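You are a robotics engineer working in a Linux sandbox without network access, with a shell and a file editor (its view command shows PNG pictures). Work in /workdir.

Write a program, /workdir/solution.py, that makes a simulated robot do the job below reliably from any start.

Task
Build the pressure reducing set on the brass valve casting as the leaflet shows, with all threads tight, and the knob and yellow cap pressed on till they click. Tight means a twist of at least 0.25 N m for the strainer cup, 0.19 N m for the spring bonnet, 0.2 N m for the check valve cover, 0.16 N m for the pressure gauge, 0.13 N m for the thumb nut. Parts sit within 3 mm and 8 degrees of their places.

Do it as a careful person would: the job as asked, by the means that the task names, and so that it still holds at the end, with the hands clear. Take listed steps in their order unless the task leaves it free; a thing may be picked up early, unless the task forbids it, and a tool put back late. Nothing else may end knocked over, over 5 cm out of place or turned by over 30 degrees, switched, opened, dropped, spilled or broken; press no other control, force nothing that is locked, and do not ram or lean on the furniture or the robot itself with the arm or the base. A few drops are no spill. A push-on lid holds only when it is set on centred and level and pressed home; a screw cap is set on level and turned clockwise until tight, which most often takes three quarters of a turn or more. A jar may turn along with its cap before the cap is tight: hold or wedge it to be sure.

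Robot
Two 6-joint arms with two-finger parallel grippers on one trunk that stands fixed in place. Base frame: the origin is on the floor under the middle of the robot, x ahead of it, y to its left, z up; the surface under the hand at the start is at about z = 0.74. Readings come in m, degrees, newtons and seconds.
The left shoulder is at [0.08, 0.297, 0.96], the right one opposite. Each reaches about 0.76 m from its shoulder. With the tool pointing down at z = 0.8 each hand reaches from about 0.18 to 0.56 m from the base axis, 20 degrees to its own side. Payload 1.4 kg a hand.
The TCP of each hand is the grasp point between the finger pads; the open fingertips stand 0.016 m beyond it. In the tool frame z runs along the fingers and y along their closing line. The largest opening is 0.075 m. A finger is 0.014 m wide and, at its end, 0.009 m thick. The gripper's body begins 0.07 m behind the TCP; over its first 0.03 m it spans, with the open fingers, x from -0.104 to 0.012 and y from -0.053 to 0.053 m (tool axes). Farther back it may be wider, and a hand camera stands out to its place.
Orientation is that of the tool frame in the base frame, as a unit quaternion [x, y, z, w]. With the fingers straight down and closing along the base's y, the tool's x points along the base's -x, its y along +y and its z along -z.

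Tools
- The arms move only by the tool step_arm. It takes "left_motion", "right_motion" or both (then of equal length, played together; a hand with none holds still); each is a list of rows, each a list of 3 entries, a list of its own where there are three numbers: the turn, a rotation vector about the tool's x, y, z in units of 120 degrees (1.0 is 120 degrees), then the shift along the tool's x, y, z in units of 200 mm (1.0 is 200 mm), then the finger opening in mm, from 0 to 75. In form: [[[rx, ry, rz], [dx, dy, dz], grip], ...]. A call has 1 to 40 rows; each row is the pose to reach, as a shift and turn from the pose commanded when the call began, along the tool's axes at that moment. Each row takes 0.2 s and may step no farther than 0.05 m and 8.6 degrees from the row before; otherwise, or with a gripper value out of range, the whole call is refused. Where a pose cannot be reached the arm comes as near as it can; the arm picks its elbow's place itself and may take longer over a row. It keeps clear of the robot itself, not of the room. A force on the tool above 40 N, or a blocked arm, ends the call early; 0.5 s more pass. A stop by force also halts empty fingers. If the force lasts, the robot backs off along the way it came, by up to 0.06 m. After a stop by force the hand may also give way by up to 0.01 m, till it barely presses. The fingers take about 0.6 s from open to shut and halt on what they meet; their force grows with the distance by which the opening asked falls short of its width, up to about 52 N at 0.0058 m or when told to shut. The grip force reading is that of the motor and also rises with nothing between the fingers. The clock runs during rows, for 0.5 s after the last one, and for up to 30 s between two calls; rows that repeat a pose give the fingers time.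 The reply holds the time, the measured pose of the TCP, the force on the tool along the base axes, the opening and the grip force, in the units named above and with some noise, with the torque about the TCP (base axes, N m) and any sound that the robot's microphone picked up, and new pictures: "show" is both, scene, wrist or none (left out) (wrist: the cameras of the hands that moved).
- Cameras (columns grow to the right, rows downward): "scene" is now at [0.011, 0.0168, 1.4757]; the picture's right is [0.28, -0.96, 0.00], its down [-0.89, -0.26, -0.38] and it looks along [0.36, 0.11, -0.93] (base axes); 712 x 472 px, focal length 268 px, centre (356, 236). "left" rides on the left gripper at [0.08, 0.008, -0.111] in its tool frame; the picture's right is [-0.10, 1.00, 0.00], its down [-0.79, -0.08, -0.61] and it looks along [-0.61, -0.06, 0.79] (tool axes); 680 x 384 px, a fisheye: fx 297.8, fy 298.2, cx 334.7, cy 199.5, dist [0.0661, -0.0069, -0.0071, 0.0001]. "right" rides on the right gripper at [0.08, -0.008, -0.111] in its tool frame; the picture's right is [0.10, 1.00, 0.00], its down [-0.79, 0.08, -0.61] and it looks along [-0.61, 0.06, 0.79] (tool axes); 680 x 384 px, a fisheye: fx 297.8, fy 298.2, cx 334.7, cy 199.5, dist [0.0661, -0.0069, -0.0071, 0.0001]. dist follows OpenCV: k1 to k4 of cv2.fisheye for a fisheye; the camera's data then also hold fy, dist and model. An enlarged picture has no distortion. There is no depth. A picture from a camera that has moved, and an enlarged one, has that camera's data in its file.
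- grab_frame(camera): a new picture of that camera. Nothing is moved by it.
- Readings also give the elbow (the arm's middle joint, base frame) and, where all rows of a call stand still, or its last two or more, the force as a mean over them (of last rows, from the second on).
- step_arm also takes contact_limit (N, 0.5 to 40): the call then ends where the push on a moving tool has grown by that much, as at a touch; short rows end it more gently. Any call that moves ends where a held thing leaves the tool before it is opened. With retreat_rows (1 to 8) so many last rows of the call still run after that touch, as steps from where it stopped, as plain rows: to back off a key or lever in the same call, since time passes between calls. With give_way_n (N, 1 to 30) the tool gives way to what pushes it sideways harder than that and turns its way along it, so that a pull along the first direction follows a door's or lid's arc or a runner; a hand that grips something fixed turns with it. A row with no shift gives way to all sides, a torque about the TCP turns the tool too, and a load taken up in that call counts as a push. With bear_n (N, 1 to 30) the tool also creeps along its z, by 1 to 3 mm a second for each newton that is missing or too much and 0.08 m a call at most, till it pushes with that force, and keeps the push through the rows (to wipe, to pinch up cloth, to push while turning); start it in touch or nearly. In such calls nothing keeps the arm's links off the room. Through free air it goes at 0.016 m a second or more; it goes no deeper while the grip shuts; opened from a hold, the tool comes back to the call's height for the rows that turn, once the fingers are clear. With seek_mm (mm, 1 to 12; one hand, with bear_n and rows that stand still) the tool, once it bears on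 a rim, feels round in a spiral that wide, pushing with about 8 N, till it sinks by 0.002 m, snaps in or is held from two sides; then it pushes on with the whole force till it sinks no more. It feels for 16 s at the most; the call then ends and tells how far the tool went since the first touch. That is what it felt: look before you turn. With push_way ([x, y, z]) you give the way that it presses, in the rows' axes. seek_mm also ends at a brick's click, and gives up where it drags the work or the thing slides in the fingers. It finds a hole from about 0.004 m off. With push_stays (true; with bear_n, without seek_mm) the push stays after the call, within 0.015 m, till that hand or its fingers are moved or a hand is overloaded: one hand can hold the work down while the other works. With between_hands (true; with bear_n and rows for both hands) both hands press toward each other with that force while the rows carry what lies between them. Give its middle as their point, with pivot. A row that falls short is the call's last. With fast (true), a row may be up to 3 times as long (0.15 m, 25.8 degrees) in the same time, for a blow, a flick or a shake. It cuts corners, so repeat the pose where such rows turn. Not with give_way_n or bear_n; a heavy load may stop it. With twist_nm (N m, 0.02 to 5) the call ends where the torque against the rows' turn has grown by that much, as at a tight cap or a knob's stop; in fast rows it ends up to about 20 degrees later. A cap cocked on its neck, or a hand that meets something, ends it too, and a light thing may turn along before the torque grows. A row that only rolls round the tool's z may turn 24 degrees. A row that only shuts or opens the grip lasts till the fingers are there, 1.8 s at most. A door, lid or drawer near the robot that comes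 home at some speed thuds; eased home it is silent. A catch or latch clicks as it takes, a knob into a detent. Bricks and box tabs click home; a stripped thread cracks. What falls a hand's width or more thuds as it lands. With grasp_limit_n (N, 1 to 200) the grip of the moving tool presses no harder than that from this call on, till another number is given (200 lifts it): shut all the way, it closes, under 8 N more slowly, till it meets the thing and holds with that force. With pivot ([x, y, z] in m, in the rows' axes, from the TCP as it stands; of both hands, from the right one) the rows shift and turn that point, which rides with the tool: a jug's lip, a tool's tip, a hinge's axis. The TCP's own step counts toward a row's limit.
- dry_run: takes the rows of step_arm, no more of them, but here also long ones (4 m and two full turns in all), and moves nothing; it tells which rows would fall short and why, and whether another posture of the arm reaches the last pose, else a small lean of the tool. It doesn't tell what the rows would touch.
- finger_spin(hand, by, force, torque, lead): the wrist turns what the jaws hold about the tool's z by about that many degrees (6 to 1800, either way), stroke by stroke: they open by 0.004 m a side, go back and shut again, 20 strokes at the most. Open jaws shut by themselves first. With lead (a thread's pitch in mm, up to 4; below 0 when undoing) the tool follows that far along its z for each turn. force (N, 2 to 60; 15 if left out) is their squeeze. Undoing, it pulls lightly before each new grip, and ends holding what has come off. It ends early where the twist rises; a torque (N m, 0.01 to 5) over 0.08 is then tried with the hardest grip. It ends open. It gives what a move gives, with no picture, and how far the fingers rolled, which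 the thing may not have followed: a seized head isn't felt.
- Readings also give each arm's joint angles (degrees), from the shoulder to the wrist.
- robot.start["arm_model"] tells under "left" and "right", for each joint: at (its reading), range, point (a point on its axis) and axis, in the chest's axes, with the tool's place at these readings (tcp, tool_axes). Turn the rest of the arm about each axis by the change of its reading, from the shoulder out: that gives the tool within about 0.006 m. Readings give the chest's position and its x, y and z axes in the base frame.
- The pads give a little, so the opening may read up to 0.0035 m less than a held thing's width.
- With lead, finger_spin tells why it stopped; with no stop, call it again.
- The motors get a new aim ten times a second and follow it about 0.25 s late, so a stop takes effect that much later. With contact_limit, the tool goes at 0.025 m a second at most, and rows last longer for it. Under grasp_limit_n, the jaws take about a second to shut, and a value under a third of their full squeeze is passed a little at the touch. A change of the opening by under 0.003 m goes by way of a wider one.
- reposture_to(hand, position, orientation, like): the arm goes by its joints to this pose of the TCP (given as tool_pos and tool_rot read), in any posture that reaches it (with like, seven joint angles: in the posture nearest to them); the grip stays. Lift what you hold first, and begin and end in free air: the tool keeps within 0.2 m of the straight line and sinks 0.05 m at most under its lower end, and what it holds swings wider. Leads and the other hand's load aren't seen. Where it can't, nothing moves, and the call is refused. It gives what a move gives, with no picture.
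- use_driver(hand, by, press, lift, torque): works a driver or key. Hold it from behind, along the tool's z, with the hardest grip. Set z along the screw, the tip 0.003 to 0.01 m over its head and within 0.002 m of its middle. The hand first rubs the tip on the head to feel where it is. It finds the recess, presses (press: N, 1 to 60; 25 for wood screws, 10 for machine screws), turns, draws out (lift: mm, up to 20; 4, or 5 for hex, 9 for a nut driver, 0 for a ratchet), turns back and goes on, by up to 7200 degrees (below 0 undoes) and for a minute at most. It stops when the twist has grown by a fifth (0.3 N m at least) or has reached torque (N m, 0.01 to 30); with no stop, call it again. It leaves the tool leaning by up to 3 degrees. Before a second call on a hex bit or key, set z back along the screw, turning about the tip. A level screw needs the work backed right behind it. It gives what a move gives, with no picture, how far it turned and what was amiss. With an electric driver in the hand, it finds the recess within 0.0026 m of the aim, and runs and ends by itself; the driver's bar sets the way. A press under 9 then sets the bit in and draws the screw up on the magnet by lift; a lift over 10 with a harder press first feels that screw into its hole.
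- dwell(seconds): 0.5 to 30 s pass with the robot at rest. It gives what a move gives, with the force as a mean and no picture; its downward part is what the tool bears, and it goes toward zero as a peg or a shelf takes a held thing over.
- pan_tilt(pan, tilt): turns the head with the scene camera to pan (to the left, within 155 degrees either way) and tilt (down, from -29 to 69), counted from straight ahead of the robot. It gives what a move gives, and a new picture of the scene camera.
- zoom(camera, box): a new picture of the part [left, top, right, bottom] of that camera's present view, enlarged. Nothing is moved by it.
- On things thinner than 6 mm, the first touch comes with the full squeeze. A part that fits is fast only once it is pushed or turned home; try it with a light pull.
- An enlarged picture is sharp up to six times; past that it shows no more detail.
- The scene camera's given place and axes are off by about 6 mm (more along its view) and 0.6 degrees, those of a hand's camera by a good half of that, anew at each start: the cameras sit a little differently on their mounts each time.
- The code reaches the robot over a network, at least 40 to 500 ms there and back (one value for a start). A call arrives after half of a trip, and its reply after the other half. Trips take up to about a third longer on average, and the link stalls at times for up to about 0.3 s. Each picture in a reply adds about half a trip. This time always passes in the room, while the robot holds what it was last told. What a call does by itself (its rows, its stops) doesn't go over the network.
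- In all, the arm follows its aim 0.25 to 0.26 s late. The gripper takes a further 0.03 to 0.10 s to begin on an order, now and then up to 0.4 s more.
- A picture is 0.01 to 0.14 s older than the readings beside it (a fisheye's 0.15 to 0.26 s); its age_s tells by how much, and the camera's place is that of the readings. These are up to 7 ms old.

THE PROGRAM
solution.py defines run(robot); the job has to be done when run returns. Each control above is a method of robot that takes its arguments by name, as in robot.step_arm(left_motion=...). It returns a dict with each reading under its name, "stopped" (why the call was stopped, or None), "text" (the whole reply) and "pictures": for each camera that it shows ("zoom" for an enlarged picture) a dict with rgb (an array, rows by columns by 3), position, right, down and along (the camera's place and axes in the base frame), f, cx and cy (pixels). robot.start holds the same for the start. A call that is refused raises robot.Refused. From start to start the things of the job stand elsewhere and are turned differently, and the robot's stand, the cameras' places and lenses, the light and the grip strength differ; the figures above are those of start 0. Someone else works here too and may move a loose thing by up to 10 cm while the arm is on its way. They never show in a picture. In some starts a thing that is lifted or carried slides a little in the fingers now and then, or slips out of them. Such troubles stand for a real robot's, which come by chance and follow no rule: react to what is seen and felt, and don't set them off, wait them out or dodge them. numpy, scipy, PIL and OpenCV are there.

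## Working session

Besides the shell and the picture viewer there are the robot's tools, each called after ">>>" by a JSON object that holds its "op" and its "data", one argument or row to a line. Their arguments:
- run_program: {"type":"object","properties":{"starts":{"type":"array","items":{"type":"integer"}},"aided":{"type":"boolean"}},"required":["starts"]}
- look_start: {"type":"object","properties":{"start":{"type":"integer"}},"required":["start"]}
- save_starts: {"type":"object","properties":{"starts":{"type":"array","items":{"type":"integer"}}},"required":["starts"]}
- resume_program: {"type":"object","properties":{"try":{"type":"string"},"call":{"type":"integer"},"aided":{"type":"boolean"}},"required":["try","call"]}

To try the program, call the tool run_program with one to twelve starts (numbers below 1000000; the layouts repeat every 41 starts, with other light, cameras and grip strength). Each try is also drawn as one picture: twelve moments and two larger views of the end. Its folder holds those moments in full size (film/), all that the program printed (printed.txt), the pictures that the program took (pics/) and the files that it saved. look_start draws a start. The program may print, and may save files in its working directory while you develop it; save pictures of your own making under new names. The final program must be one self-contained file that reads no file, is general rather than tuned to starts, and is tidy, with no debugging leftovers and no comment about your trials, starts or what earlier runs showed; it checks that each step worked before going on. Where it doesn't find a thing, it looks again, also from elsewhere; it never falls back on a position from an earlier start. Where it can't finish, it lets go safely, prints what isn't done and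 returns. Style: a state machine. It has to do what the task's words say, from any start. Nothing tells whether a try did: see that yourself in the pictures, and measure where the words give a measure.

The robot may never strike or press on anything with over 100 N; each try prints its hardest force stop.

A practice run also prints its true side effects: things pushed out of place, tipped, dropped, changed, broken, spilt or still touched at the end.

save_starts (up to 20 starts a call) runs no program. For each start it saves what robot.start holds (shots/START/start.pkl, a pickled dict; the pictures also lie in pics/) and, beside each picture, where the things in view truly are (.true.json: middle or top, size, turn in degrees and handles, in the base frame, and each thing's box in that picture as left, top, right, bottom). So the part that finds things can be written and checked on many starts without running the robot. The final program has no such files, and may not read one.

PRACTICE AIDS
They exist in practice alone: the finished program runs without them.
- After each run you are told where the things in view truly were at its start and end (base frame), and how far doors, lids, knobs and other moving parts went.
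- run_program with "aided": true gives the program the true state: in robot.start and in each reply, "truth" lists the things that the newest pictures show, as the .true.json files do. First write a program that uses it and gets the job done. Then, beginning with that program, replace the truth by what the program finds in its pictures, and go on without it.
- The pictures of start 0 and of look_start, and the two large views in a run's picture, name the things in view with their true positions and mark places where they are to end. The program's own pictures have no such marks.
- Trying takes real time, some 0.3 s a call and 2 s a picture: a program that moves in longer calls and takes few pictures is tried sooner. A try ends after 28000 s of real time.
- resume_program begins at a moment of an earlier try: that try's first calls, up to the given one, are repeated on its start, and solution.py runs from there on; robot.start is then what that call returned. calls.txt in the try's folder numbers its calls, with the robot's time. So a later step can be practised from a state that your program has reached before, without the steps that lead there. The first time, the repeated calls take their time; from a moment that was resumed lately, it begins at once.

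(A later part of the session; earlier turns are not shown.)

```bash
cd /workdir; ls; wc -l src/* dev/*
```

```text
build.py
dev
mont.py
pics
runs
shots
solution.py
src
start0
tmp
    251 src/a_geom.py
    197 src/b_bench.py
    267 src/c_arm.py
    245 src/d_shapes.py
     62 src/e_kit.py
     43 src/f_hand.py
     79 src/h_rig.py
     40 dev/base0.py
    287 dev/cal0.pkl
    652 dev/cal1.pkl
    378 dev/cal10.pkl
    347 dev/cal11.pkl
    344 dev/cal12.pkl
    239 dev/cal13.pkl
    288 dev/cal14.pkl
    245 dev/cal15.pkl
    352 dev/cal16.pkl
    218 dev/cal17.pkl
    232 dev/cal18.pkl
    194 dev/cal19.pkl
    329 dev/cal2.pkl
    333 dev/cal3.pkl
    312 dev/cal4.pkl
    246 dev/cal5.pkl
    329 dev/cal6.pkl
    222 dev/cal7.pkl
    277 dev/cal8.pkl
    340 dev/cal9.pkl
     32 dev/dl.py
     35 dev/h.py
     21 dev/m1.py
      8 dev/m2.py
     12 dev/m3.py
     12 dev/m4.py
     48 dev/m5.py
     10 dev/m6.py
      9 dev/t1.py
     17 dev/t2.py
     20 dev/t3.py
     41 dev/t4.py
     28 dev/t5.py
     12 dev/t6.py
     10 dev/t7.py
     35 dev/t8.py
     15 dev/t9.py
     99 dev/vis0.py
     98 dev/x_asm.py
     47 dev/x_close.py
     20 dev/x_dry.py
     21 dev/x_fric.py
     19 dev/x_fric2.py
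     13 dev/x_fric3.py
      8 dev/x_r.py
     25 dev/x_touch.py
   8063 total
```

```bash
cd /workdir; cat src/a_geom.py src/b_bench.py
```

```text
"""Builds the pressure reducing set on the brass valve casting."""
import itertools
from functools import cached_property, lru_cache

import cv2
import numpy as np
from scipy.spatial import ConvexHull

cv2.setNumThreads(1)

MM = 0.001
DEG = np.pi / 180
UP = np.array([0.0, 0.0, 1.0])
TABLE_Z = 0.74
DOWN = np.diag([-1.0, 1.0, -1.0])


class Trouble(Exception):
    """A step did not work out; the state machine decides what comes next."""


# ---------------------------------------------------------------- geometry

def norm(v):
    return np.sqrt(np.sum(np.square(v), axis=-1))


def unit(v):
    v = np.asarray(v, float)
    return v / (norm(v)[..., None] + 1e-12)


def cross(a, b):
    a, b = np.asarray(a), np.asarray(b)
    return np.stack([a[..., 1] * b[..., 2] - a[..., 2] * b[..., 1],
                     a[..., 2] * b[..., 0] - a[..., 0] * b[..., 2],
                     a[..., 0] * b[..., 1] - a[..., 1] * b[..., 0]], -1)


def rot(vector):
    return cv2.Rodrigues(np.asarray(vector, float))[0]


def rotvec(R):
    axis = np.array([R[2, 1] - R[1, 2], R[0, 2] - R[2, 0], R[1, 0] - R[0, 1]]) / 2
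    sine, cosine = norm(axis), (np.trace(R) - 1) / 2
    if cosine < -0.99:
        return cv2.Rodrigues(R)[0].ravel()
    return axis * (np.arctan2(sine, cosine) / sine if sine > 1e-9 else 1.0)


def rot_z(angle):
    return rot(UP * angle)


def rot_between(a, b):
    """The smallest rotation that takes direction a to direction b."""
    axis = cross(a, b)
    if norm(axis) < 1e-9:
        return np.eye(3) if a @ b > 0 else rot(np.pi * across(a))
    return rot(unit(axis) * np.arctan2(norm(axis), a @ b))


def across(a):
    return unit(cross(a, [1.0, 0, 0] if abs(a[0]) < 0.8 else [0, 1.0, 0]))


def angle_between(a, b):
    return np.arctan2(norm(cross(a, b)), a @ b)


def heading(angle):
    return np.array([np.cos(angle), np.sin(angle), 0.0])


def azimuth(v):
    return np.arctan2(v[1], v[0])


def wrap(angle):
    return (angle + np.pi) % (2 * np.pi) - np.pi


def at_height(point, z):
    return np.array([point[0], point[1], z])


def from_quaternion(q):
    q = unit(q)
    return rot(unit(q[:3]) * 2 * np.arctan2(norm(q[:3]), q[3]))


def gauss_newton(residual, x, step, rounds=3):
    """Least squares by finite differences; gives the solution and its information matrix."""
    for _ in range(rounds):
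        r = residual(x)
        J = np.stack([(residual(x + d) - r) / s for d, s in zip(np.diag(step), step)], 1)
        info = J.T @ J
        x = x - np.linalg.solve(info, J.T @ r)
    return x, info


# ---------------------------------------------------------------- pictures

class View:
    """A picture with the pose and lens of the camera that took it."""

    def __init__(self, picture):
        self.rgb = np.ascontiguousarray(picture["rgb"])
        self.p = np.array(picture["position"], float)
        u, _, vt = np.linalg.svd(np.array([picture[k] for k in ("right", "down", "along")], float).T)
        self.R = u @ vt
        self.f = np.array([picture["f"], picture.get("fy", picture["f"])], float)
        self.centre = np.array([picture["cx"], picture["cy"]], float)
        self.dist = np.array(picture["dist"]) if picture.get("model") == "fisheye" else None
        self.size = np.array(self.rgb.shape[1::-1])
        self.cache = {}

    def posed(self, p, R):
        other = object.__new__(View)
        other.__dict__.update(self.__dict__, p=p, R=R)
        return other

    def _stretch(self, angle):
        k, a2 = self.dist, angle * angle
        return 1 + a2 * (k[0] + a2 * (k[1] + a2 * (k[2] + a2 * k[3])))

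    def project(self, points):
        d = (points - self.p) @ self.R
        if self.dist is None:
            return self.centre + self.f * d[..., :2] / np.maximum(d[..., 2:], 1e-6)
        r = norm(d[..., :2]) + 1e-12
        angle = np.minimum(np.arctan2(r, d[..., 2]), 1.5)
        return self.centre + self.f * d[..., :2] * (angle * self._stretch(angle) / r)[..., None]

    def ray(self, pixels):
        xy = (np.asarray(pixels, float) - self.centre) / self.f
        if self.dist is None:
            return unit(np.concatenate([xy, np.ones_like(xy[..., :1])], -1)) @ self.R.T
        r = norm(xy)[..., None] + 1e-12
        angle = r
        for _ in range(8):
            angle = r / self._stretch(angle)
        return np.concatenate([xy / r * np.sin(angle), np.cos(angle)], -1) @ self.R.T

    def on_plane(self, pixels, z):
        return hit_plane(self.p, self.ray(pixels), z)

    def shows(self, pixels, margin=0):
        return np.all((pixels >= margin) & (pixels <= self.size - 1 - margin), axis=-1)

    def scale(self, point):
        """Pixels per metre at that point."""
        d = point - self.p
        return self.f[0] / (norm(d) if self.dist is not None else max(d @ self.R[:, 2], 1e-3))


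def hit_plane(origin, rays, z):
    return origin + rays * ((z - origin[2]) / np.minimum(rays[..., 2:], -1e-6))


def sample(image, pixels):
    """Bilinear samples at an array of pixels; zero outside the picture."""
    flat = np.asarray(pixels, np.float32).reshape(-1, 2)
    count = len(flat)
    flat = np.concatenate([flat, np.zeros((-count % 256 + 256, 2), np.float32)]).reshape(-1, 256, 2)
    values = cv2.remap(image, flat, None, cv2.INTER_LINEAR)
    return values.reshape(-1, *image.shape[2:])[:count].reshape(pixels.shape[:-1] + image.shape[2:])


def blur(image, sigma):
    return cv2.GaussianBlur(image, (0, 0), sigma)


def shrink(mask, size):
    return cv2.erode(mask.astype(np.uint8), np.ones((size, size), np.uint8)) > 0


def grow(mask, size):
    return cv2.dilate(mask.astype(np.uint8), cv2.getStructuringElement(cv2.MORPH_ELLIPSE, (size, size))) > 0


def tone(view, sigma):
    """The picture on a scale where edges weigh much the same in light and in shade."""
    sigma = max(0.6, round(sigma * 2) / 2)
    if ("tone", sigma) not in view.cache:
        view.cache["tone", sigma] = blur(np.sqrt(view.rgb.astype(np.float32) + 8), sigma)
    return view.cache["tone", sigma]


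def find_edges(view, points, tangents, reach, usable=None):
    """Looks across each model edge for the picture's edge.

    Gives the edge pixels, their normals and their weights.
    """
    pixels = view.project(points)
    along = unit(view.project(points + 1e-4 * tangents) - pixels)
    normals = along[:, ::-1] * [1, -1]
    reach = max(reach * view.scale(points.mean(0)), 2.0)
    step = max(0.5, reach / 10)
    offsets = np.arange(-12, 13) * step
    line = pixels[:, None] + offsets[:, None] * normals[:, None]
    image = tone(view, 0.8 * step)
    strip = sum(sample(image, line + k * max(step, 1.2) * along[:, None]) for k in (-1, 0, 1)) / 3
    slope = norm(strip[:, 2:] - strip[:, :-2]) * max(0.8 * step, 1.0) / step
    peak = (slope[:, 1:-1] >= slope[:, :-2]) & (slope[:, 1:-1] > slope[:, 2:])
    merit = peak * np.sqrt(slope[:, 1:-1]) * np.exp(-(offsets[2:-2] / reach) ** 2 * 1.5)
    best = merit.argmax(1) + 1
    before, top, after = (slope[np.arange(len(best)), best + k] for k in (-1, 0, 1))
    fraction = np.clip(0.5 * (before - after) / (before - 2 * top + after - 1e-9), -0.5, 0.5)
    found = pixels + (offsets[best + 1] + fraction * step)[:, None] * normals
    weight = np.clip((top - 0.15) / 0.6, 0, 1) * (merit.max(1) > 0) * view.shows(pixels, reach + 3)
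    if usable is not None:
        weight = weight * usable(pixels)
    return found, normals, weight


def fit_edges(model, x, sigma, reaches, noise=0.4 * MM):
    """Moves the parameters x till the model's edges lie on the pictures' edges.

    model(x) gives a list of (view, place, tangents, usable), where place(x) gives a view and the
    edge points for parameters near x. sigma is how far each parameter may be from its first value.
    Gives the parameters, the share of edges that were met, and the parameters' deviations.
    """
    start, sigma = np.array(x, float), np.array(sigma, float)
    x, steps = start, np.diag(np.minimum(sigma, 0.01) * 0.01)
    for reach in reaches:
        rows, gaps, weights = [], [], []
        for place, tangents, usable in model(x):
            view, points = place(x)
            if not len(points):
                continue
            found, normals, weight = find_edges(view, points, tangents, reach, usable)
            pixels, scale = view.project(points), view.scale(points.mean(0))
            moved = [place(x + d) for d in steps]
            rows.append(np.stack([np.sum((v.project(X) - pixels) * normals, 1) for v, X in moved], 1)
                        / np.diag(steps) / scale)
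            gaps.append(np.sum((found - pixels) * normals, 1) / scale)
            seen = view.shows(pixels, 4) & (usable(pixels) > 0 if usable else True)
            weights.append(np.where(seen, weight, -1))
        if not rows:
            return x, 0.0, sigma
        J, gap, weight = np.concatenate(rows), np.concatenate(gaps), np.concatenate(weights)
        change = np.zeros(len(x))
        for width in (0.7, 0.4, 0.3, 0.3):
            w = np.maximum(weight, 0) / (1 + ((gap - J @ change) / (width * reach)) ** 2) ** 2 / noise ** 2
            info = (J.T * w) @ J + np.diag(sigma ** -2)
            change = np.linalg.solve(info, (J.T * w) @ gap + (start - x) / sigma ** 2)
        x = x + change
    met = np.maximum(weight, 0) * np.exp(-((gap - J @ change) / (0.6 * reaches[-1])) ** 2)
    return x, met.sum() / max(np.sum(weight >= 0), 1), np.sqrt(np.diag(np.linalg.inv(info)))


# ---------------------------------------------------------------- the bench as the head camera sees it

BOARD_SIZE = np.array([0.264, 0.34])
BOARD_Z = 0.754
MAP_ORIGIN = np.array([0.10, -0.70])
MAP_SHAPE = (720, 1400)


def plane_grid(origin, shape, step, z):
    x, y = (np.arange(n, dtype=np.float32) * step + o for n, o in zip(shape, origin))
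    return np.stack([*np.meshgrid(x, y, indexing="ij"), np.full(shape, z, np.float32)], -1)


def warp(image, view, grid):
    pixels = view.project(grid).astype(np.float32)
    return cv2.remap(image, pixels, None, cv2.INTER_LINEAR)


def mat_mask(rgb):
    r, g, b = np.moveaxis(blur(rgb, 1).astype(np.float32) + 1, -1, 0)
    return (g > 1.07 * r) & (g < 1.9 * r) & (g > 0.95 * b) & (g < 1.6 * b) & (g > 22)


def wood_mask(rgb):
    r, g, b = np.moveaxis(blur(rgb, 1).astype(np.float32) + 1, -1, 0)
    return (r > 0.995 * g) & (r > 1.22 * b) & (r < 1.7 * g) & (r > 70)


class Board:
    """The kit board, whose known size also tells the head camera's height and tilt."""

    def __init__(self, centre, yaw):
        self.centre, self.yaw = at_height(centre, BOARD_Z), yaw

    def to_world(self, local):
        return self.centre + np.asarray(local) @ rot_z(self.yaw).T

    def outside(self, points):
        """Distance beyond the board's outline; negative over the board."""
        local = (points - self.centre) @ rot_z(self.yaw)
        return np.max(np.abs(local[..., :2]) - BOARD_SIZE / 2, axis=-1)

    def floor(self, points):
        return np.where(self.outside(points) < 0, BOARD_Z, TABLE_Z)


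def outline_board(tiles):
    """The board's rough place: where a rectangle of its size holds most wood."""
    step = 2 * MM
    grid = plane_grid(MAP_ORIGIN, np.array(MAP_SHAPE) // 2, step, BOARD_Z)
    vote = np.zeros(grid.shape[:2], np.float32)
    for view in tiles:
        vote += warp(wood_mask(view.rgb).astype(np.float32) - mat_mask(view.rgb), view, grid)
    vote = np.clip(vote, -1, 1)
    middle = (vote.shape[1] / 2, vote.shape[0] / 2)
    best = (-np.inf,)
    for degrees in np.arange(-12, 12.5, 1.5):
        turn = cv2.getRotationMatrix2D(middle, -degrees, 1)
        turned = cv2.warpAffine(vote, turn, vote.shape[::-1])
        inner, outer = (np.round(BOARD_SIZE[::-1] / step).astype(int) + k for k in (0, 8))
        score = (2 * cv2.boxFilter(turned, -1, tuple(inner), normalize=False)
                 - cv2.boxFilter(turned, -1, tuple(outer), normalize=False))
        _, top, _, where = cv2.minMaxLoc(score)
        if top > best[0]:
            column, row = cv2.invertAffineTransform(turn) @ [*where, 1]
            best = (top, MAP_ORIGIN + step * np.array([row, column]), degrees * DEG)
    if best[0] < 0.4 * np.prod(BOARD_SIZE / step):
        raise Trouble("the kit board was not found")
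    return Board(*best[1:])


def fit_board(tiles):
    """Gives the board and the correction (rise, turn) of the head camera's pose."""
    rough = outline_board(tiles)
    eye = rot_z(-rough.yaw) @ (tiles[0].p - rough.centre)
    points, tangents = [], []
    for axis, sign in itertools.product((0, 1), (-1, 1)):
        line = np.zeros((70, 3))
        line[:, axis] = sign * BOARD_SIZE[axis] / 2
        line[:, 1 - axis] = np.linspace(-0.48, 0.48, 70) * BOARD_SIZE[1 - axis]
        if sign * (eye[axis] - line[0, axis]) > 0:
            line[:, 2] = TABLE_Z - BOARD_Z
        points.append(line)
        tangents.append(np.tile(np.eye(3)[1 - axis], (70, 1)))
    points, tangents = np.concatenate(points), np.concatenate(tangents)
    entries = []
    for view in tiles:
        seen = view.shows(view.project(rough.to_world(points)), 25)
        rgb = view.rgb.astype(np.float32) + 4
        warmth = np.clip(110 + 600 * np.log(rgb[..., :1] / rgb[..., 1:2]), 0, 120)
        warm = view.posed(view.p, view.R)
        warm.rgb, warm.cache = np.repeat(warmth, 3, 2), {}

        def place(x, warm=warm, local=points[seen]):
            board = Board(rough.centre[:2] + x[:2], rough.yaw + x[2])
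            return warm.posed(warm.p + UP * x[3], rot([x[4], x[5], 0]) @ warm.R), board.to_world(local)

        entries.append((place, tangents[seen] @ rot_z(rough.yaw).T, None))
    x, share, _ = fit_edges(lambda x: entries, np.zeros(6), [0.03, 0.03, 0.05, 0.01, 0.01, 0.01],
                            np.array([12, 8, 5, 3, 2, 1.2, 1.0]) * MM)
    if share < 0.35:
        raise Trouble("the kit board's edges were not found")
    return Board(rough.centre[:2] + x[:2], rough.yaw + x[2]), x[3], rot([x[4], x[5], 0])


def mat_texture(view, grid):
    """The fine mottling of the bench mat on a 1 mm grid, and where the mat is seen."""
    if "mottle" not in view.cache:
        light = np.log(view.rgb.astype(np.float32) @ np.float32([0.3, 0.55, 0.15]) + 4)
        view.cache["mottle"] = np.dstack([blur(light, 0.6), shrink(mat_mask(view.rgb), 5)])
    light, seen = np.moveaxis(warp(view.cache["mottle"], view, grid), -1, 0)
    seen = (seen > 0.99).astype(np.float32)
    fine, wide = (blur(light * seen, s) / (blur(seen, s) + 1e-4) for s in (1.3, 5))
    return np.clip(fine - wide, -0.05, 0.05) * seen, seen


class MatMap:
    """The mat's mottling, by which a hand camera tells where it truly is."""

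    def __init__(self, tiles):
        self.grid = plane_grid(MAP_ORIGIN, MAP_SHAPE, MM, TABLE_Z)
        self.texture = np.zeros(MAP_SHAPE, np.float32)
        self.weight = np.zeros(MAP_SHAPE, np.float32)
        for view in tiles:
            self.add(view)

    def add(self, view):
        corners = view.on_plane(view.size * np.array([[0, 0], [0, 1], [1, 0], [1, 1]]), TABLE_Z)
        part = self.window(corners.min(0), corners.max(0))
        if min(self.weight[part].shape) < 10:
            return
        texture, seen = mat_texture(view, self.grid[part])
        del view.cache["mottle"]
        weight = np.minimum(cv2.distanceTransform(seen.astype(np.uint8), cv2.DIST_L2, 3), 20)
        weight = np.maximum(weight - 2, 0)
        total = self.weight[part] + weight
        self.texture[part] = (self.texture[part] * self.weight[part] + texture * weight) / (total + 1e-6)
        self.weight[part] = total

    @staticmethod
    def window(low, high):
        first, last = (np.clip((p[:2] - MAP_ORIGIN) / MM, 0, MAP_SHAPE).astype(int) for p in (low, high))
        return slice(first[0], last[0]), slice(first[1], last[1])

    def match(self, view, search, half=16):
        """Patches of the mat: where the view's pose puts them, and where they are."""
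        middle = view.on_plane([340, 130], TABLE_Z)
        span = np.clip(1.3 * (view.p[2] - TABLE_Z), 0.2, 0.32)
        part = self.window(middle - span, middle + span)
        grid = self.grid[part]
        if min(grid.shape[:2]) < 50:
            return np.zeros((2, 0, 3))
        texture, seen = mat_texture(view, grid)
        seen = shrink(seen, 5).astype(np.float32)
        texture *= seen
        full = cv2.blur(seen, (2 * half + 1,) * 2) > 0.7
        pitch = int(np.clip(np.sqrt(full.sum() / (60 if search > 10 else 160)), 9, 40))
        pairs, wide = [], half + search
        for i, j in np.argwhere(full[half:-half:pitch, half:-half:pitch]) * pitch + half:
            a, b = i + part[0].start, j + part[1].start
            if min(a, b) < wide or a + wide >= MAP_SHAPE[0] or b + wide >= MAP_SHAPE[1]:
                continue
            score = cv2.matchTemplate(self.texture[a - wide:a + wide + 1, b - wide:b + wide + 1],
                                      texture[i - half:i + half + 1, j - half:j + half + 1],
                                      cv2.TM_CCOEFF_NORMED)
            _, top, _, (x, y) = cv2.minMaxLoc(score)
            if top < 0.5 or not (0 < x < 2 * search and 0 < y < 2 * search):
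                continue
            dx, dy = (0.5 * (lo - hi) / (lo - 2 * top + hi - 1e-9)
                      for lo, hi in (score[y, x - 1:x + 2:2], score[y - 1:y + 2:2, x]))
            pairs.append((grid[i, j], grid[i, j] + MM * np.array([y + dy - search, x + dx - search, 0])))
        return np.array(pairs, float).reshape(-1, 2, 3).transpose(1, 0, 2)

    def locate(self, view, searches):
        """The view at its true pose and the information on that pose (shift, turn), or None."""
        for search in searches:
            seen, true = self.match(view, search)
            if len(seen) < 10:
                return None
            rays = seen - view.p
            slant = np.clip(0.2 / norm(rays), 0.4, 1.0)
            gaps = (true - seen)[:, :2]
            support = np.sum(norm(gaps[:, None] - gaps) < 0.25 * search * MM, axis=1)
            x = np.r_[gaps[support.argmax()], 0, 0, 0, 0]

            def miss(x):
                return (hit_plane(view.p + x[:3], rays @ rot(x[3:]).T, TABLE_Z) - true)[:, :2]

            for width in np.array([0.3, 0.2, 0.1, 0.06]) * search * MM + 0.4 * MM:
                weight = slant / (1 + (norm(miss(x)) / width) ** 2) / (0.7 * MM)
                x, info = gauss_newton(
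                    lambda x: np.r_[(miss(x) * weight[:, None]).ravel(), x / 0.05], x, np.full(6, 1e-5), 1)
            view = view.posed(view.p + x[:3], rot(x[3:]) @ view.R)
        good = norm(miss(x)) < 1.0 * MM
        return (view, info) if good.sum() >= max(10, 0.5 * len(good)) else None
```

```bash
cd /workdir; cat src/c_arm.py src/d_shapes.py
```

```text
# ---------------------------------------------------------------- the arms

SIDE = {"left": 1, "right": -1}
SHOULDER_Z, SHOULDER_OUT = 0.96, 0.02
UPPER_ARM, FOREARM, FOREARM_BEND = 0.264, np.hypot(0.245, 0.06), np.arctan2(0.06, 0.245)
WRIST_LINK, HAND_LINK, HAND_OFFSET = 0.0739, 0.1664, 0.044
JOINT_LOW = np.array([-140, -88, 2, -88, -88, -118]) * DEG
JOINT_HIGH = np.array([140, 118, 175, 88, 88, 118]) * DEG
FRICTION_LAG = np.array([0.25, 0.78, 0.60, 0.40, 0.36, 0.38]) * DEG
WEIGHT_LAG = np.array([0, 0.08, -0.2, 0.1, 0, 0]) * DEG
JOINT_PLAY = 0.25 * DEG
OPEN = 75.0


def base_of(hand):
    return np.array([0.06, 0.3 * SIDE[hand], SHOULDER_Z])


def forward(hand, q):
    """The tool's pose at these joint angles, and the places of elbow, wrist and hand."""
    out, side = heading(q[0]), heading(q[0] + np.pi / 2)

    def link(angle):
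        return np.sin(angle) * out + np.cos(angle) * UP

    pitch = q[1] + q[2] + q[3]
    elbow = base_of(hand) + SHOULDER_OUT * out + UPPER_ARM * link(q[1])
    wrist = elbow + FOREARM * link(q[1] + q[2] - FOREARM_BEND)
    centre = wrist + WRIST_LINK * link(pitch)
    z = np.cos(q[4]) * link(pitch) + np.sin(q[4]) * side
    back = link(pitch + np.pi / 2)
    x = np.cos(q[5]) * back + np.sin(q[5]) * cross(z, back)
    return centre + HAND_LINK * z + HAND_OFFSET * x, np.array([x, cross(z, x), z]).T, (elbow, wrist, centre)


def inverse(hand, p, R):
    """Joint angles for tool poses (arrays allowed); NaN where the arm is too short."""
    x, z = R[..., :, 0], R[..., :, 2]
    centre = p - HAND_LINK * z - HAND_OFFSET * x - base_of(hand)
    yaw = np.arctan2(centre[..., 1], centre[..., 0])
    out = np.stack([np.cos(yaw), np.sin(yaw), 0 * yaw], -1)
    pitch = np.arctan2(np.sum(z * out, -1), z[..., 2]) % (2 * np.pi)
    lean = np.arcsin(np.clip(np.sum(z * cross(UP, out), -1), -1, 1))
    back = np.cos(pitch)[..., None] * out - np.sin(pitch)[..., None] * UP
    roll = np.arctan2(np.sum(x * cross(z, back), -1), np.sum(x * back, -1))
    far = norm(centre[..., :2]) - SHOULDER_OUT - WRIST_LINK * np.sin(pitch)
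    high = centre[..., 2] - WRIST_LINK * np.cos(pitch)
    cosine = (far ** 2 + high ** 2 - UPPER_ARM ** 2 - FOREARM ** 2) / (2 * UPPER_ARM * FOREARM)
    bend = np.arccos(np.where(np.abs(cosine) <= 1, cosine, np.nan))
    shoulder = np.arctan2(far, high) - np.arctan2(FOREARM * np.sin(bend), UPPER_ARM + FOREARM * np.cos(bend))
    elbow = bend + FOREARM_BEND
    return np.stack([yaw, shoulder, elbow, pitch - shoulder - elbow, lean, roll], -1)


def joint_room(q):
    """The least angle left to any joint's limit or to the stretched arm; negative beyond."""
    room = np.minimum(np.min(np.minimum(q - JOINT_LOW, JOINT_HIGH - q), -1),
                      (q[..., 2] - FOREARM_BEND - 12 * DEG) / 3)
    return np.where(np.isnan(room), -1.0, room)


class ArmModel:
    """Learns where the hand truly is from what the motors read.

    Its parameters are joint offsets, flex under weight, play, and the mounts of base and hand.
    """

    SIGMA = np.r_[[0.03] * 6, [0.003] * 4, [0.002] * 6, [0.012, 0.012, 0.004], [0.008] * 3,
                  [0.002] * 3, [0.005] * 3]
    PLAY_GUESS = np.array([-0.06, -0.1, -0.08, -0.17, -0.07, -0.05]) * DEG

    def __init__(self, hand):
        self.hand = hand
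        self.x = np.zeros(len(self.SIGMA))
        self.x[10:16] = self.PLAY_GUESS
        self.info = np.diag(self.SIGMA ** -2.0)
        self.nudge = None

    def weight_torques(self, q):
        p, R, (elbow, wrist, centre) = forward(self.hand, q)
        out, shoulder = heading(q[0]), base_of(self.hand)
        masses = [((shoulder + elbow) / 2, 1.2), ((elbow + wrist) / 2, 1.0), (centre, 0.4),
                  (centre + 0.07 * R[:, 2], 0.8)]
        torques = [sum(9.8 * m * (c - joint) @ out for c, m in masses[k:])
                   for k, joint in enumerate((shoulder, elbow, wrist))]
        return np.array(torques + [-0.55 * np.sin(q[4])])

    def predict(self, x, q, play, torques):
        bent = q + x[:6] + x[10:16] * play
        bent[1:5] += x[6:10] * torques
        p, R, _ = forward(self.hand, bent)
        base, tilt = base_of(self.hand), rot(x[19:22])
        return base + x[16:19] + tilt @ (p + R @ x[22:25] - base), tilt @ R @ rot(x[25:28])

    def pose(self, q, play):
        p, R = self.predict(self.x, q, play, self.weight_torques(q))
        if self.nudge is None:
            return p, R
        where, shift, turn = self.nudge
        near = np.exp(-(norm(q - where) / 0.7) ** 2)
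        return p + near * shift, rot(near * turn) @ R

    def joints(self, p, R, play):
        """The motor angles that put the hand truly at this pose."""
        aim_p, aim_R = p, R
        q = inverse(self.hand, p, R)
        for _ in range(4):
            if np.isnan(q).any():
                q = inverse(self.hand, aim_p - 0.03 * unit(at_height(p - base_of(self.hand), 0)), aim_R)
                if np.isnan(q).any():
                    return q
            read_p, read_R, _ = forward(self.hand, q)
            true_p, true_R = self.pose(q, play)
            aim_p, aim_R = read_p + p - true_p, read_R @ true_R.T @ R
            q = inverse(self.hand, aim_p, aim_R)
        return q

    def learn(self, q, play, p, R, covariance):
        """Takes in a measured pose of the hand; covariance is that of its (shift, turn)."""
        torques, old = self.weight_torques(q), self.x

        def miss(x):
            model_p, model_R = self.predict(x, q, play, torques)
            return np.r_[p - model_p, rotvec(R @ model_R.T)]

        scatter = np.diag(np.r_[[0.6 * MM] * 3, [0.1 * DEG] * 3] ** 2)
        whiten = np.linalg.cholesky(np.linalg.inv(covariance + scatter)).T
        prior = np.linalg.cholesky(self.info).T
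        self.x, self.info = gauss_newton(lambda x: np.r_[whiten @ miss(x), prior @ (x - old)],
                                         old, np.full(len(old), 1e-6))
        rest = scatter @ np.linalg.solve(covariance + scatter, miss(self.x))
        self.nudge = (q, rest[:3], rest[3:])


class Arm:
    """One arm, moved in true coordinates."""

    def __init__(self, robot, hand):
        self.robot, self.hand = robot, hand
        self.model = ArmModel(hand)
        self.play = np.zeros(6)
        self.grip = OPEN
        self.q = None
        self.read(robot.start)
        self.lag = np.zeros(6)
        self.camera = View(robot.start["pictures"][hand])
        p, R, _ = forward(hand, self.q)
        self.mount_p, self.mount_R = R.T @ (self.camera.p - p), R.T @ self.camera.R

    def read(self, reply):
        def value(name):
            return np.array(reply[f"{self.hand}_{name}"], float)

        q = inverse(self.hand, value("tool_pos"), from_quaternion(value("tool_rot")))
        if np.isnan(q).any():
            q = self.q
        if self.q is not None:
            self.play = np.clip(self.play + (q - self.q) / JOINT_PLAY * 2, -1, 1)
        self.q, self.reply = q, reply
        self.force, self.torque = value("contact_force"), value("torque")
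        self.width = float(value("grip_width")) / MM

    @property
    def pose(self):
        return self.model.pose(self.q, self.play)

    def solve(self, p, R):
        q = self.model.joints(p, R, self.play)
        q = self.model.joints(p, R, np.clip(self.play + np.nan_to_num(q - self.q) / JOINT_PLAY * 2, -1, 1))
        if joint_room(q) < 0:
            raise Trouble(f"the {self.hand} arm cannot reach there")
        return q

    def send(self, commands, grips=None, **options):
        """Plays motor commands, one a row, and keeps track of how far the joints trail them."""
        p0, R0, _ = forward(self.hand, self.q + self.lag)
        grips = [self.grip] * len(commands) if grips is None else grips
        rows = []
        for q, grip in zip(commands, grips):
            p, R, _ = forward(self.hand, q)
            rows.append([(rotvec(R0.T @ R) / (120 * DEG)).tolist(), (R0.T @ (p - p0) / 0.2).tolist(),
                         float(np.clip(grip, 0, OPEN))])
        reply = self.robot.step_arm(**{self.hand + "_motion": rows}, **options)
        self.grip = grips[-1]
        self.read(reply)
        self.lag = commands[-1] - self.q
        return reply

    def relax(self, limit=2.5):
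        """In free air the joints trail their command by no more than their friction allows."""
        self.lag = np.clip(self.lag, -limit * FRICTION_LAG, limit * FRICTION_LAG)

    def lead(self, path):
        """Commands that lead a joint path by the friction, so that the joints follow it."""
        commands, last, lag = [], self.q, self.lag
        softness = (0.25 + 0.9 * np.exp(-norm(path[-1] - self.q) / (1.5 * DEG))) * DEG
        for q in path:
            step = q - last
            lag = lag + (WEIGHT_LAG + np.sign(step) * FRICTION_LAG - lag) * (1 - np.exp(-np.abs(step) / softness))
            commands.append(q + lag)
            last = q
        return commands

    def split(self, commands, shift, turn):
        """Adds rows where a step would be too long."""
        rows, last = [], self.q + self.lag
        for q in commands:
            for count in itertools.count(1):
                steps = [last + (q - last) * k / count for k in range(count + 1)]
                poses = [forward(self.hand, s) for s in steps]
                if all(norm(b[0] - a[0]) <= shift and norm(rotvec(b[1] @ a[1].T)) <= turn
                       for a, b in zip(poses, poses[1:])):
                    break
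            rows += steps[1:]
            last = q
        return rows

    def play_path(self, path, fast=False, grip=None, **options):
        """Follows a joint path; gives the last reply, which tells of any stop."""
        reach = 2.2 if fast else 1.0
        rows = self.split(self.lead(path), 0.046 * reach, 8.2 * DEG * reach)
        if grip is not None:
            self.grip = grip
        if fast:
            rows.append(rows[-1])
            options["fast"] = True
        for first in range(0, len(rows), 40):
            reply = self.send(rows[first:first + 40], **options)
            if reply["stopped"]:
                break
        self.relax()
        return reply

    def line(self, p, R, step):
        """The joint path of a straight move."""
        p0, R0 = self.pose
        turn = rotvec(R @ R0.T)
        count = int(max(1, np.ceil(norm(p - p0) / step), np.ceil(norm(turn) / (7 * DEG))))
        return [self.solve(p0 + (p - p0) * k / count, rot(turn * k / count) @ R0) for k in range(1, count + 1)]

    def move(self, p, R, step=0.03, **options):
        return self.play_path(self.line(p, R, step), **options)

    def settle(self, p, R, within=0.4 * MM, tries=5):
        """Creeps to a pose in free air; gives the distance left."""
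        for _ in range(tries):
            now_p, now_R = self.pose
            if norm((p - now_p) * [1, 1, 0.5]) < within and norm(rotvec(R @ now_R.T)) < 0.4 * DEG:
                break
            self.play_path([self.solve(p, R)])
        return norm(p - self.pose[0])

    def place_camera(self, view):
        """Gives a picture just taken by this hand's camera its true pose."""
        p, R = self.pose
        return view.posed(p + R @ self.mount_p, R @ forward(self.hand, self.q)[1].T @ view.R)

    def learn(self, guess, view, info):
        """Takes in a picture whose pose was guessed as one thing and found to be another."""
        p, R = self.pose
        turn = view.R @ guess.R.T
        lever = turn @ (p - guess.p)
        carry = np.eye(6)
        carry[:3, 3:] = cross(np.eye(3), lever).T
        self.model.learn(self.q, self.play, view.p + lever, turn @ R, carry @ np.linalg.inv(info) @ carry.T)


# ---------------------------------------------------------------- shapes

class Lathe:
    """A body of revolution about z.

    Each loop lists its corners anticlockwise as (radius, height) in mm; a third entry gives
    the colour from that corner on. A smooth body shows no edges but its outline.
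    """

    CELL, MARGIN = 0.5 * MM, 30 * MM

    def __init__(self, *loops, smooth=False):
        self.smooth, self.colours, starts, ends, self.before = smooth, [], [], [], []
        for loop in loops:
            self.before += list(len(starts) + np.roll(np.arange(len(loop)), 1))
            for corner, following in zip(loop, loop[1:] + loop[:1]):
                self.colours.append(corner[2] if len(corner) > 2 else self.colours[-1])
                starts.append(corner[:2])
                ends.append(following[:2])
        self.starts, self.ends = np.array(starts) * MM, np.array(ends) * MM
        self.normals = unit((self.ends - self.starts)[:, ::-1] * [1, -1])
        self.faces = np.flatnonzero(self.starts[:, 0] + self.ends[:, 0] > 0)

    @cached_property
    def field(self):
        radius, height = self.starts.max(0) + self.MARGIN
        grid = np.stack(np.meshgrid(np.arange(0, radius, self.CELL) + 1e-7,
                                    np.arange(-self.MARGIN, height, self.CELL) + 1e-7), -1)
        nearest, inside = np.inf, False
        for a, b in zip(self.starts[self.faces], self.ends[self.faces]):
            along = np.clip((grid - a) @ (b - a) / np.sum((b - a) ** 2), 0, 1)
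            nearest = np.minimum(nearest, norm(grid - a - along[..., None] * (b - a)))
            share = (grid[..., 1] - a[1]) / (b[1] - a[1] + 1e-15)
            inside = inside ^ ((share >= 0) & (share < 1) & (a[0] + share * (b[0] - a[0]) > grid[..., 0]))
        return np.minimum(np.where(inside, -nearest, nearest) - self.MARGIN, 0).astype(np.float32)

    def distance(self, points):
        cells = np.stack([np.hypot(points[..., 0], points[..., 1]), points[..., 2] + self.MARGIN], -1)
        return sample(self.field, cells / self.CELL) + self.MARGIN

    @staticmethod
    def swept(corner, angles):
        r, h, angles = np.broadcast_arrays(corner[..., 0], corner[..., 1], angles)
        return np.stack([r * np.cos(angles), r * np.sin(angles), h], -1)

    def edges(self, eye, spacing):
        points, tangents = [], []
        for k in self.faces:
            a, b, normal = self.starts[k], self.ends[k], self.normals[k]
            if a[0] > 0:
                angles = np.linspace(0, 2 * np.pi, max(8, int(2 * np.pi * a[0] / spacing)), endpoint=False)
                ring = self.swept(a, angles + k)
                one, other = (np.sum(self.swept(n, angles + k) * (eye - ring), 1) > 0
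                              for n in (normal, self.normals[self.before[k]]))
                seen = one ^ other if self.smooth else one | other
                points.append(ring[seen])
                tangents.append(cross(UP, ring[seen]) / a[0])
            count = int(norm(b - a) / spacing)
            if count and normal[0] > 0.1:
                cosine = (a[0] - normal[1] * (eye[2] - a[1]) / normal[0]) / (norm(eye[:2]) + 1e-9)
                line = a + (b - a) * (np.arange(count)[:, None] + 0.5) / count
                for angle in (azimuth(eye) + np.array([-1, 1]) * np.arccos(cosine) if abs(cosine) < 1 else ()):
                    points.append(self.swept(line, angle))
                    tangents.append(np.tile(self.swept(unit(b - a), angle), (count, 1)))
        return np.concatenate(points), np.concatenate(tangents)

    def skin(self, spacing):
        points, normals, colours = [], [], []
        for k in self.faces:
            a, b = self.starts[k], self.ends[k]
            count = int(np.pi * (a[0] + b[0]) * norm(b - a) / spacing ** 2 + 0.5)
            share, angles = (np.arange(count) + 0.5) / max(count, 1), np.arange(count) * 2.399963
            if abs(b[0] - a[0]) > 1e-6:
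                share = (np.sqrt(a[0] ** 2 + share * (b[0] ** 2 - a[0] ** 2)) - a[0]) / (b[0] - a[0])
            points.append(self.swept(a + share[:, None] * (b - a), angles))
            normals.append(self.swept(self.normals[k], angles))
            colours += [self.colours[k]] * count
        return np.concatenate(points), np.concatenate(normals), np.array(colours, int)


class Block:
    """A box between two corners, given in mm."""

    def __init__(self, low, high, colour):
        self.middle, self.half = (np.add(high, low) / 2 * MM, np.subtract(high, low) / 2 * MM)
        self.colour = colour

    def distance(self, points):
        beyond = np.abs(points - self.middle) - self.half
        return norm(np.maximum(beyond, 0)) + np.minimum(beyond.max(-1), 0)

    def steps(self, axis, spacing):
        count = max(1, int(2 * self.half[axis] / spacing))
        return ((np.arange(count) + 0.5) / count * 2 - 1)[:, None] * self.half[axis] * np.eye(3)[axis]

    def edges(self, eye, spacing):
        points, tangents = [], []
        for axis, *signs in itertools.product(range(3), (-1, 1), (-1, 1)):
            corner = np.insert(signs, axis, 0)
            if np.any(corner * (eye - self.middle) > self.half):
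                points.append(self.middle + corner * self.half + self.steps(axis, spacing))
                tangents.append(np.tile(np.eye(3)[axis], (len(points[-1]), 1)))
        return np.concatenate(points), np.concatenate(tangents)

    def skin(self, spacing):
        points, normals = [], []
        for axis, sign in itertools.product(range(3), (-1, 1)):
            normal = sign * np.eye(3)[axis]
            face = self.steps(axis - 1, spacing)[:, None] + self.steps(axis - 2, spacing)
            points.append(self.middle + normal * self.half + face.reshape(-1, 3))
            normals.append(np.tile(normal, (len(points[-1]), 1)))
        points = np.concatenate(points)
        return points, np.concatenate(normals), np.full(len(points), self.colour)


class Hull:
    """A convex solid, given by its corners in mm; it only hides things or is in the way."""

    def __init__(self, corners):
        self.corners = np.array(corners, float) * MM
        self.planes = np.unique(ConvexHull(self.corners).equations.round(6), axis=0)

    def distance(self, points):
        return np.max(points @ self.planes[:, :3].T + self.planes[:, 3], -1)


class Group:
    """Shapes joined rigidly; each piece is a shape, or a shape with its place and turn."""

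    def __init__(self, *pieces):
        self.pieces = [Solid(*piece) if isinstance(piece, tuple) else Solid(piece) for piece in pieces]

    def distance(self, points):
        return np.min([piece.distance(points) for piece in self.pieces], 0)

    def edges(self, eye, spacing):
        return tuple(map(np.concatenate, zip(*[piece.all_edges(eye, spacing) for piece in self.pieces])))

    def skin(self, spacing):
        return tuple(map(np.concatenate, zip(*[piece.skin(spacing) for piece in self.pieces])))


@lru_cache(maxsize=None)
def skin_of(shape, spacing):
    points, normals, colours = shape.skin(spacing)
    outside = shape.distance(points) > -0.2 * MM
    return points[outside], normals[outside], colours[outside]


@lru_cache(maxsize=None)
def ball_of(shape):
    points = shape.corners if isinstance(shape, Hull) else skin_of(shape, 3 * MM)[0]
    middle = (points.min(0) + points.max(0)) / 2
    return middle, norm(points - middle).max() + 2 * MM


class Solid:
    """A shape at a pose."""

    def __init__(self, shape, p=(0, 0, 0), R=np.eye(3)):
        self.shape, self.p, self.R = shape, np.array(p, float), R

    @property
    def axis(self):
        return self.R[:, 2]

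    @property
    def middle(self):
        return self.at(ball_of(self.shape)[0])

    @property
    def size(self):
        return ball_of(self.shape)[1]

    def at(self, local):
        return self.p + np.asarray(local) @ self.R.T

    def local(self, points):
        return (points - self.p) @ self.R

    def carried(self, p, R):
        """The solid after it was given relative to a frame, and that frame is at this pose."""
        return Solid(self.shape, p + R @ self.p, R @ self.R)

    def relative(self, p, R):
        return Solid(self.shape, R.T @ (self.p - p), R.T @ self.R)

    def distance(self, points):
        return self.shape.distance(self.local(points))

    def all_edges(self, eye, spacing):
        points, tangents = self.shape.edges(self.local(eye), spacing)
        return self.at(points), tangents @ self.R.T

    def skin(self, spacing):
        points, normals, colours = skin_of(self.shape, spacing)
        return self.at(points), normals @ self.R.T, colours

    def hides(self, points, eye, margin=-0.15 * MM):
        """Which of the points lie behind this solid."""
        rays, middle, size = unit(eye - points), self.middle, self.size + max(margin, 0)
        along = np.sum((middle - points) * rays, 1)
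        half = np.sqrt(np.maximum(size ** 2 - norm(middle - points) ** 2 + along ** 2, 0))
        near = (half > 0) & (along + half > 0)
        hidden = np.zeros(len(points), bool)
        if near.any():
            first, last = np.maximum(along - half, 0)[near], (along + half)[near]
            depths = first[:, None] + (last - first)[:, None] * np.linspace(0.1, 1, 24) ** 1.7
            hidden[near] = self.distance(points[near, None] + depths[..., None] * rays[near, None]).min(1) < margin
        return hidden

    def edges(self, eye, spacing, others=()):
        """The edges that can be seen from the eye, and their tangents."""
        points, tangents = self.all_edges(eye, spacing)
        seen = ~self.hides(points, eye) & (self.distance(points) > -0.2 * MM)
        for other in others:
            seen[seen] = ~other.hides(points[seen], eye, 0.5 * MM)
        return points[seen], tangents[seen]


def refine(solid, views, shift, turn, reaches, others=(), frame=np.eye(3)):
    """Fits a solid's pose to the pictures' edges.

    shift and turn tell how far the pose may be off, along and about the frame's axes.
    Gives the solid, and the share of its edges that were met.
    """
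    middle = solid.middle

    def posed(x):
        R = rot(frame @ x[3:])
        return Solid(solid.shape, middle + frame @ x[:3] + R @ (solid.p - middle), R @ solid.R)

    def model(x):
        now, entries = posed(x), []
        for view in views:
            points, tangents = now.edges(view.p, max(1.2 * MM, now.size / 50), others)
            entries.append((lambda x, view=view, local=now.local(points): (view, posed(x).at(local)),
                            tangents, None))
        return entries

    sigma = np.maximum(np.r_[np.broadcast_to(shift, 3), np.broadcast_to(turn, 3)], 1e-6)
    x, share, _ = fit_edges(model, np.zeros(6), sigma, np.array(reaches) * MM)
    return posed(x), share
```

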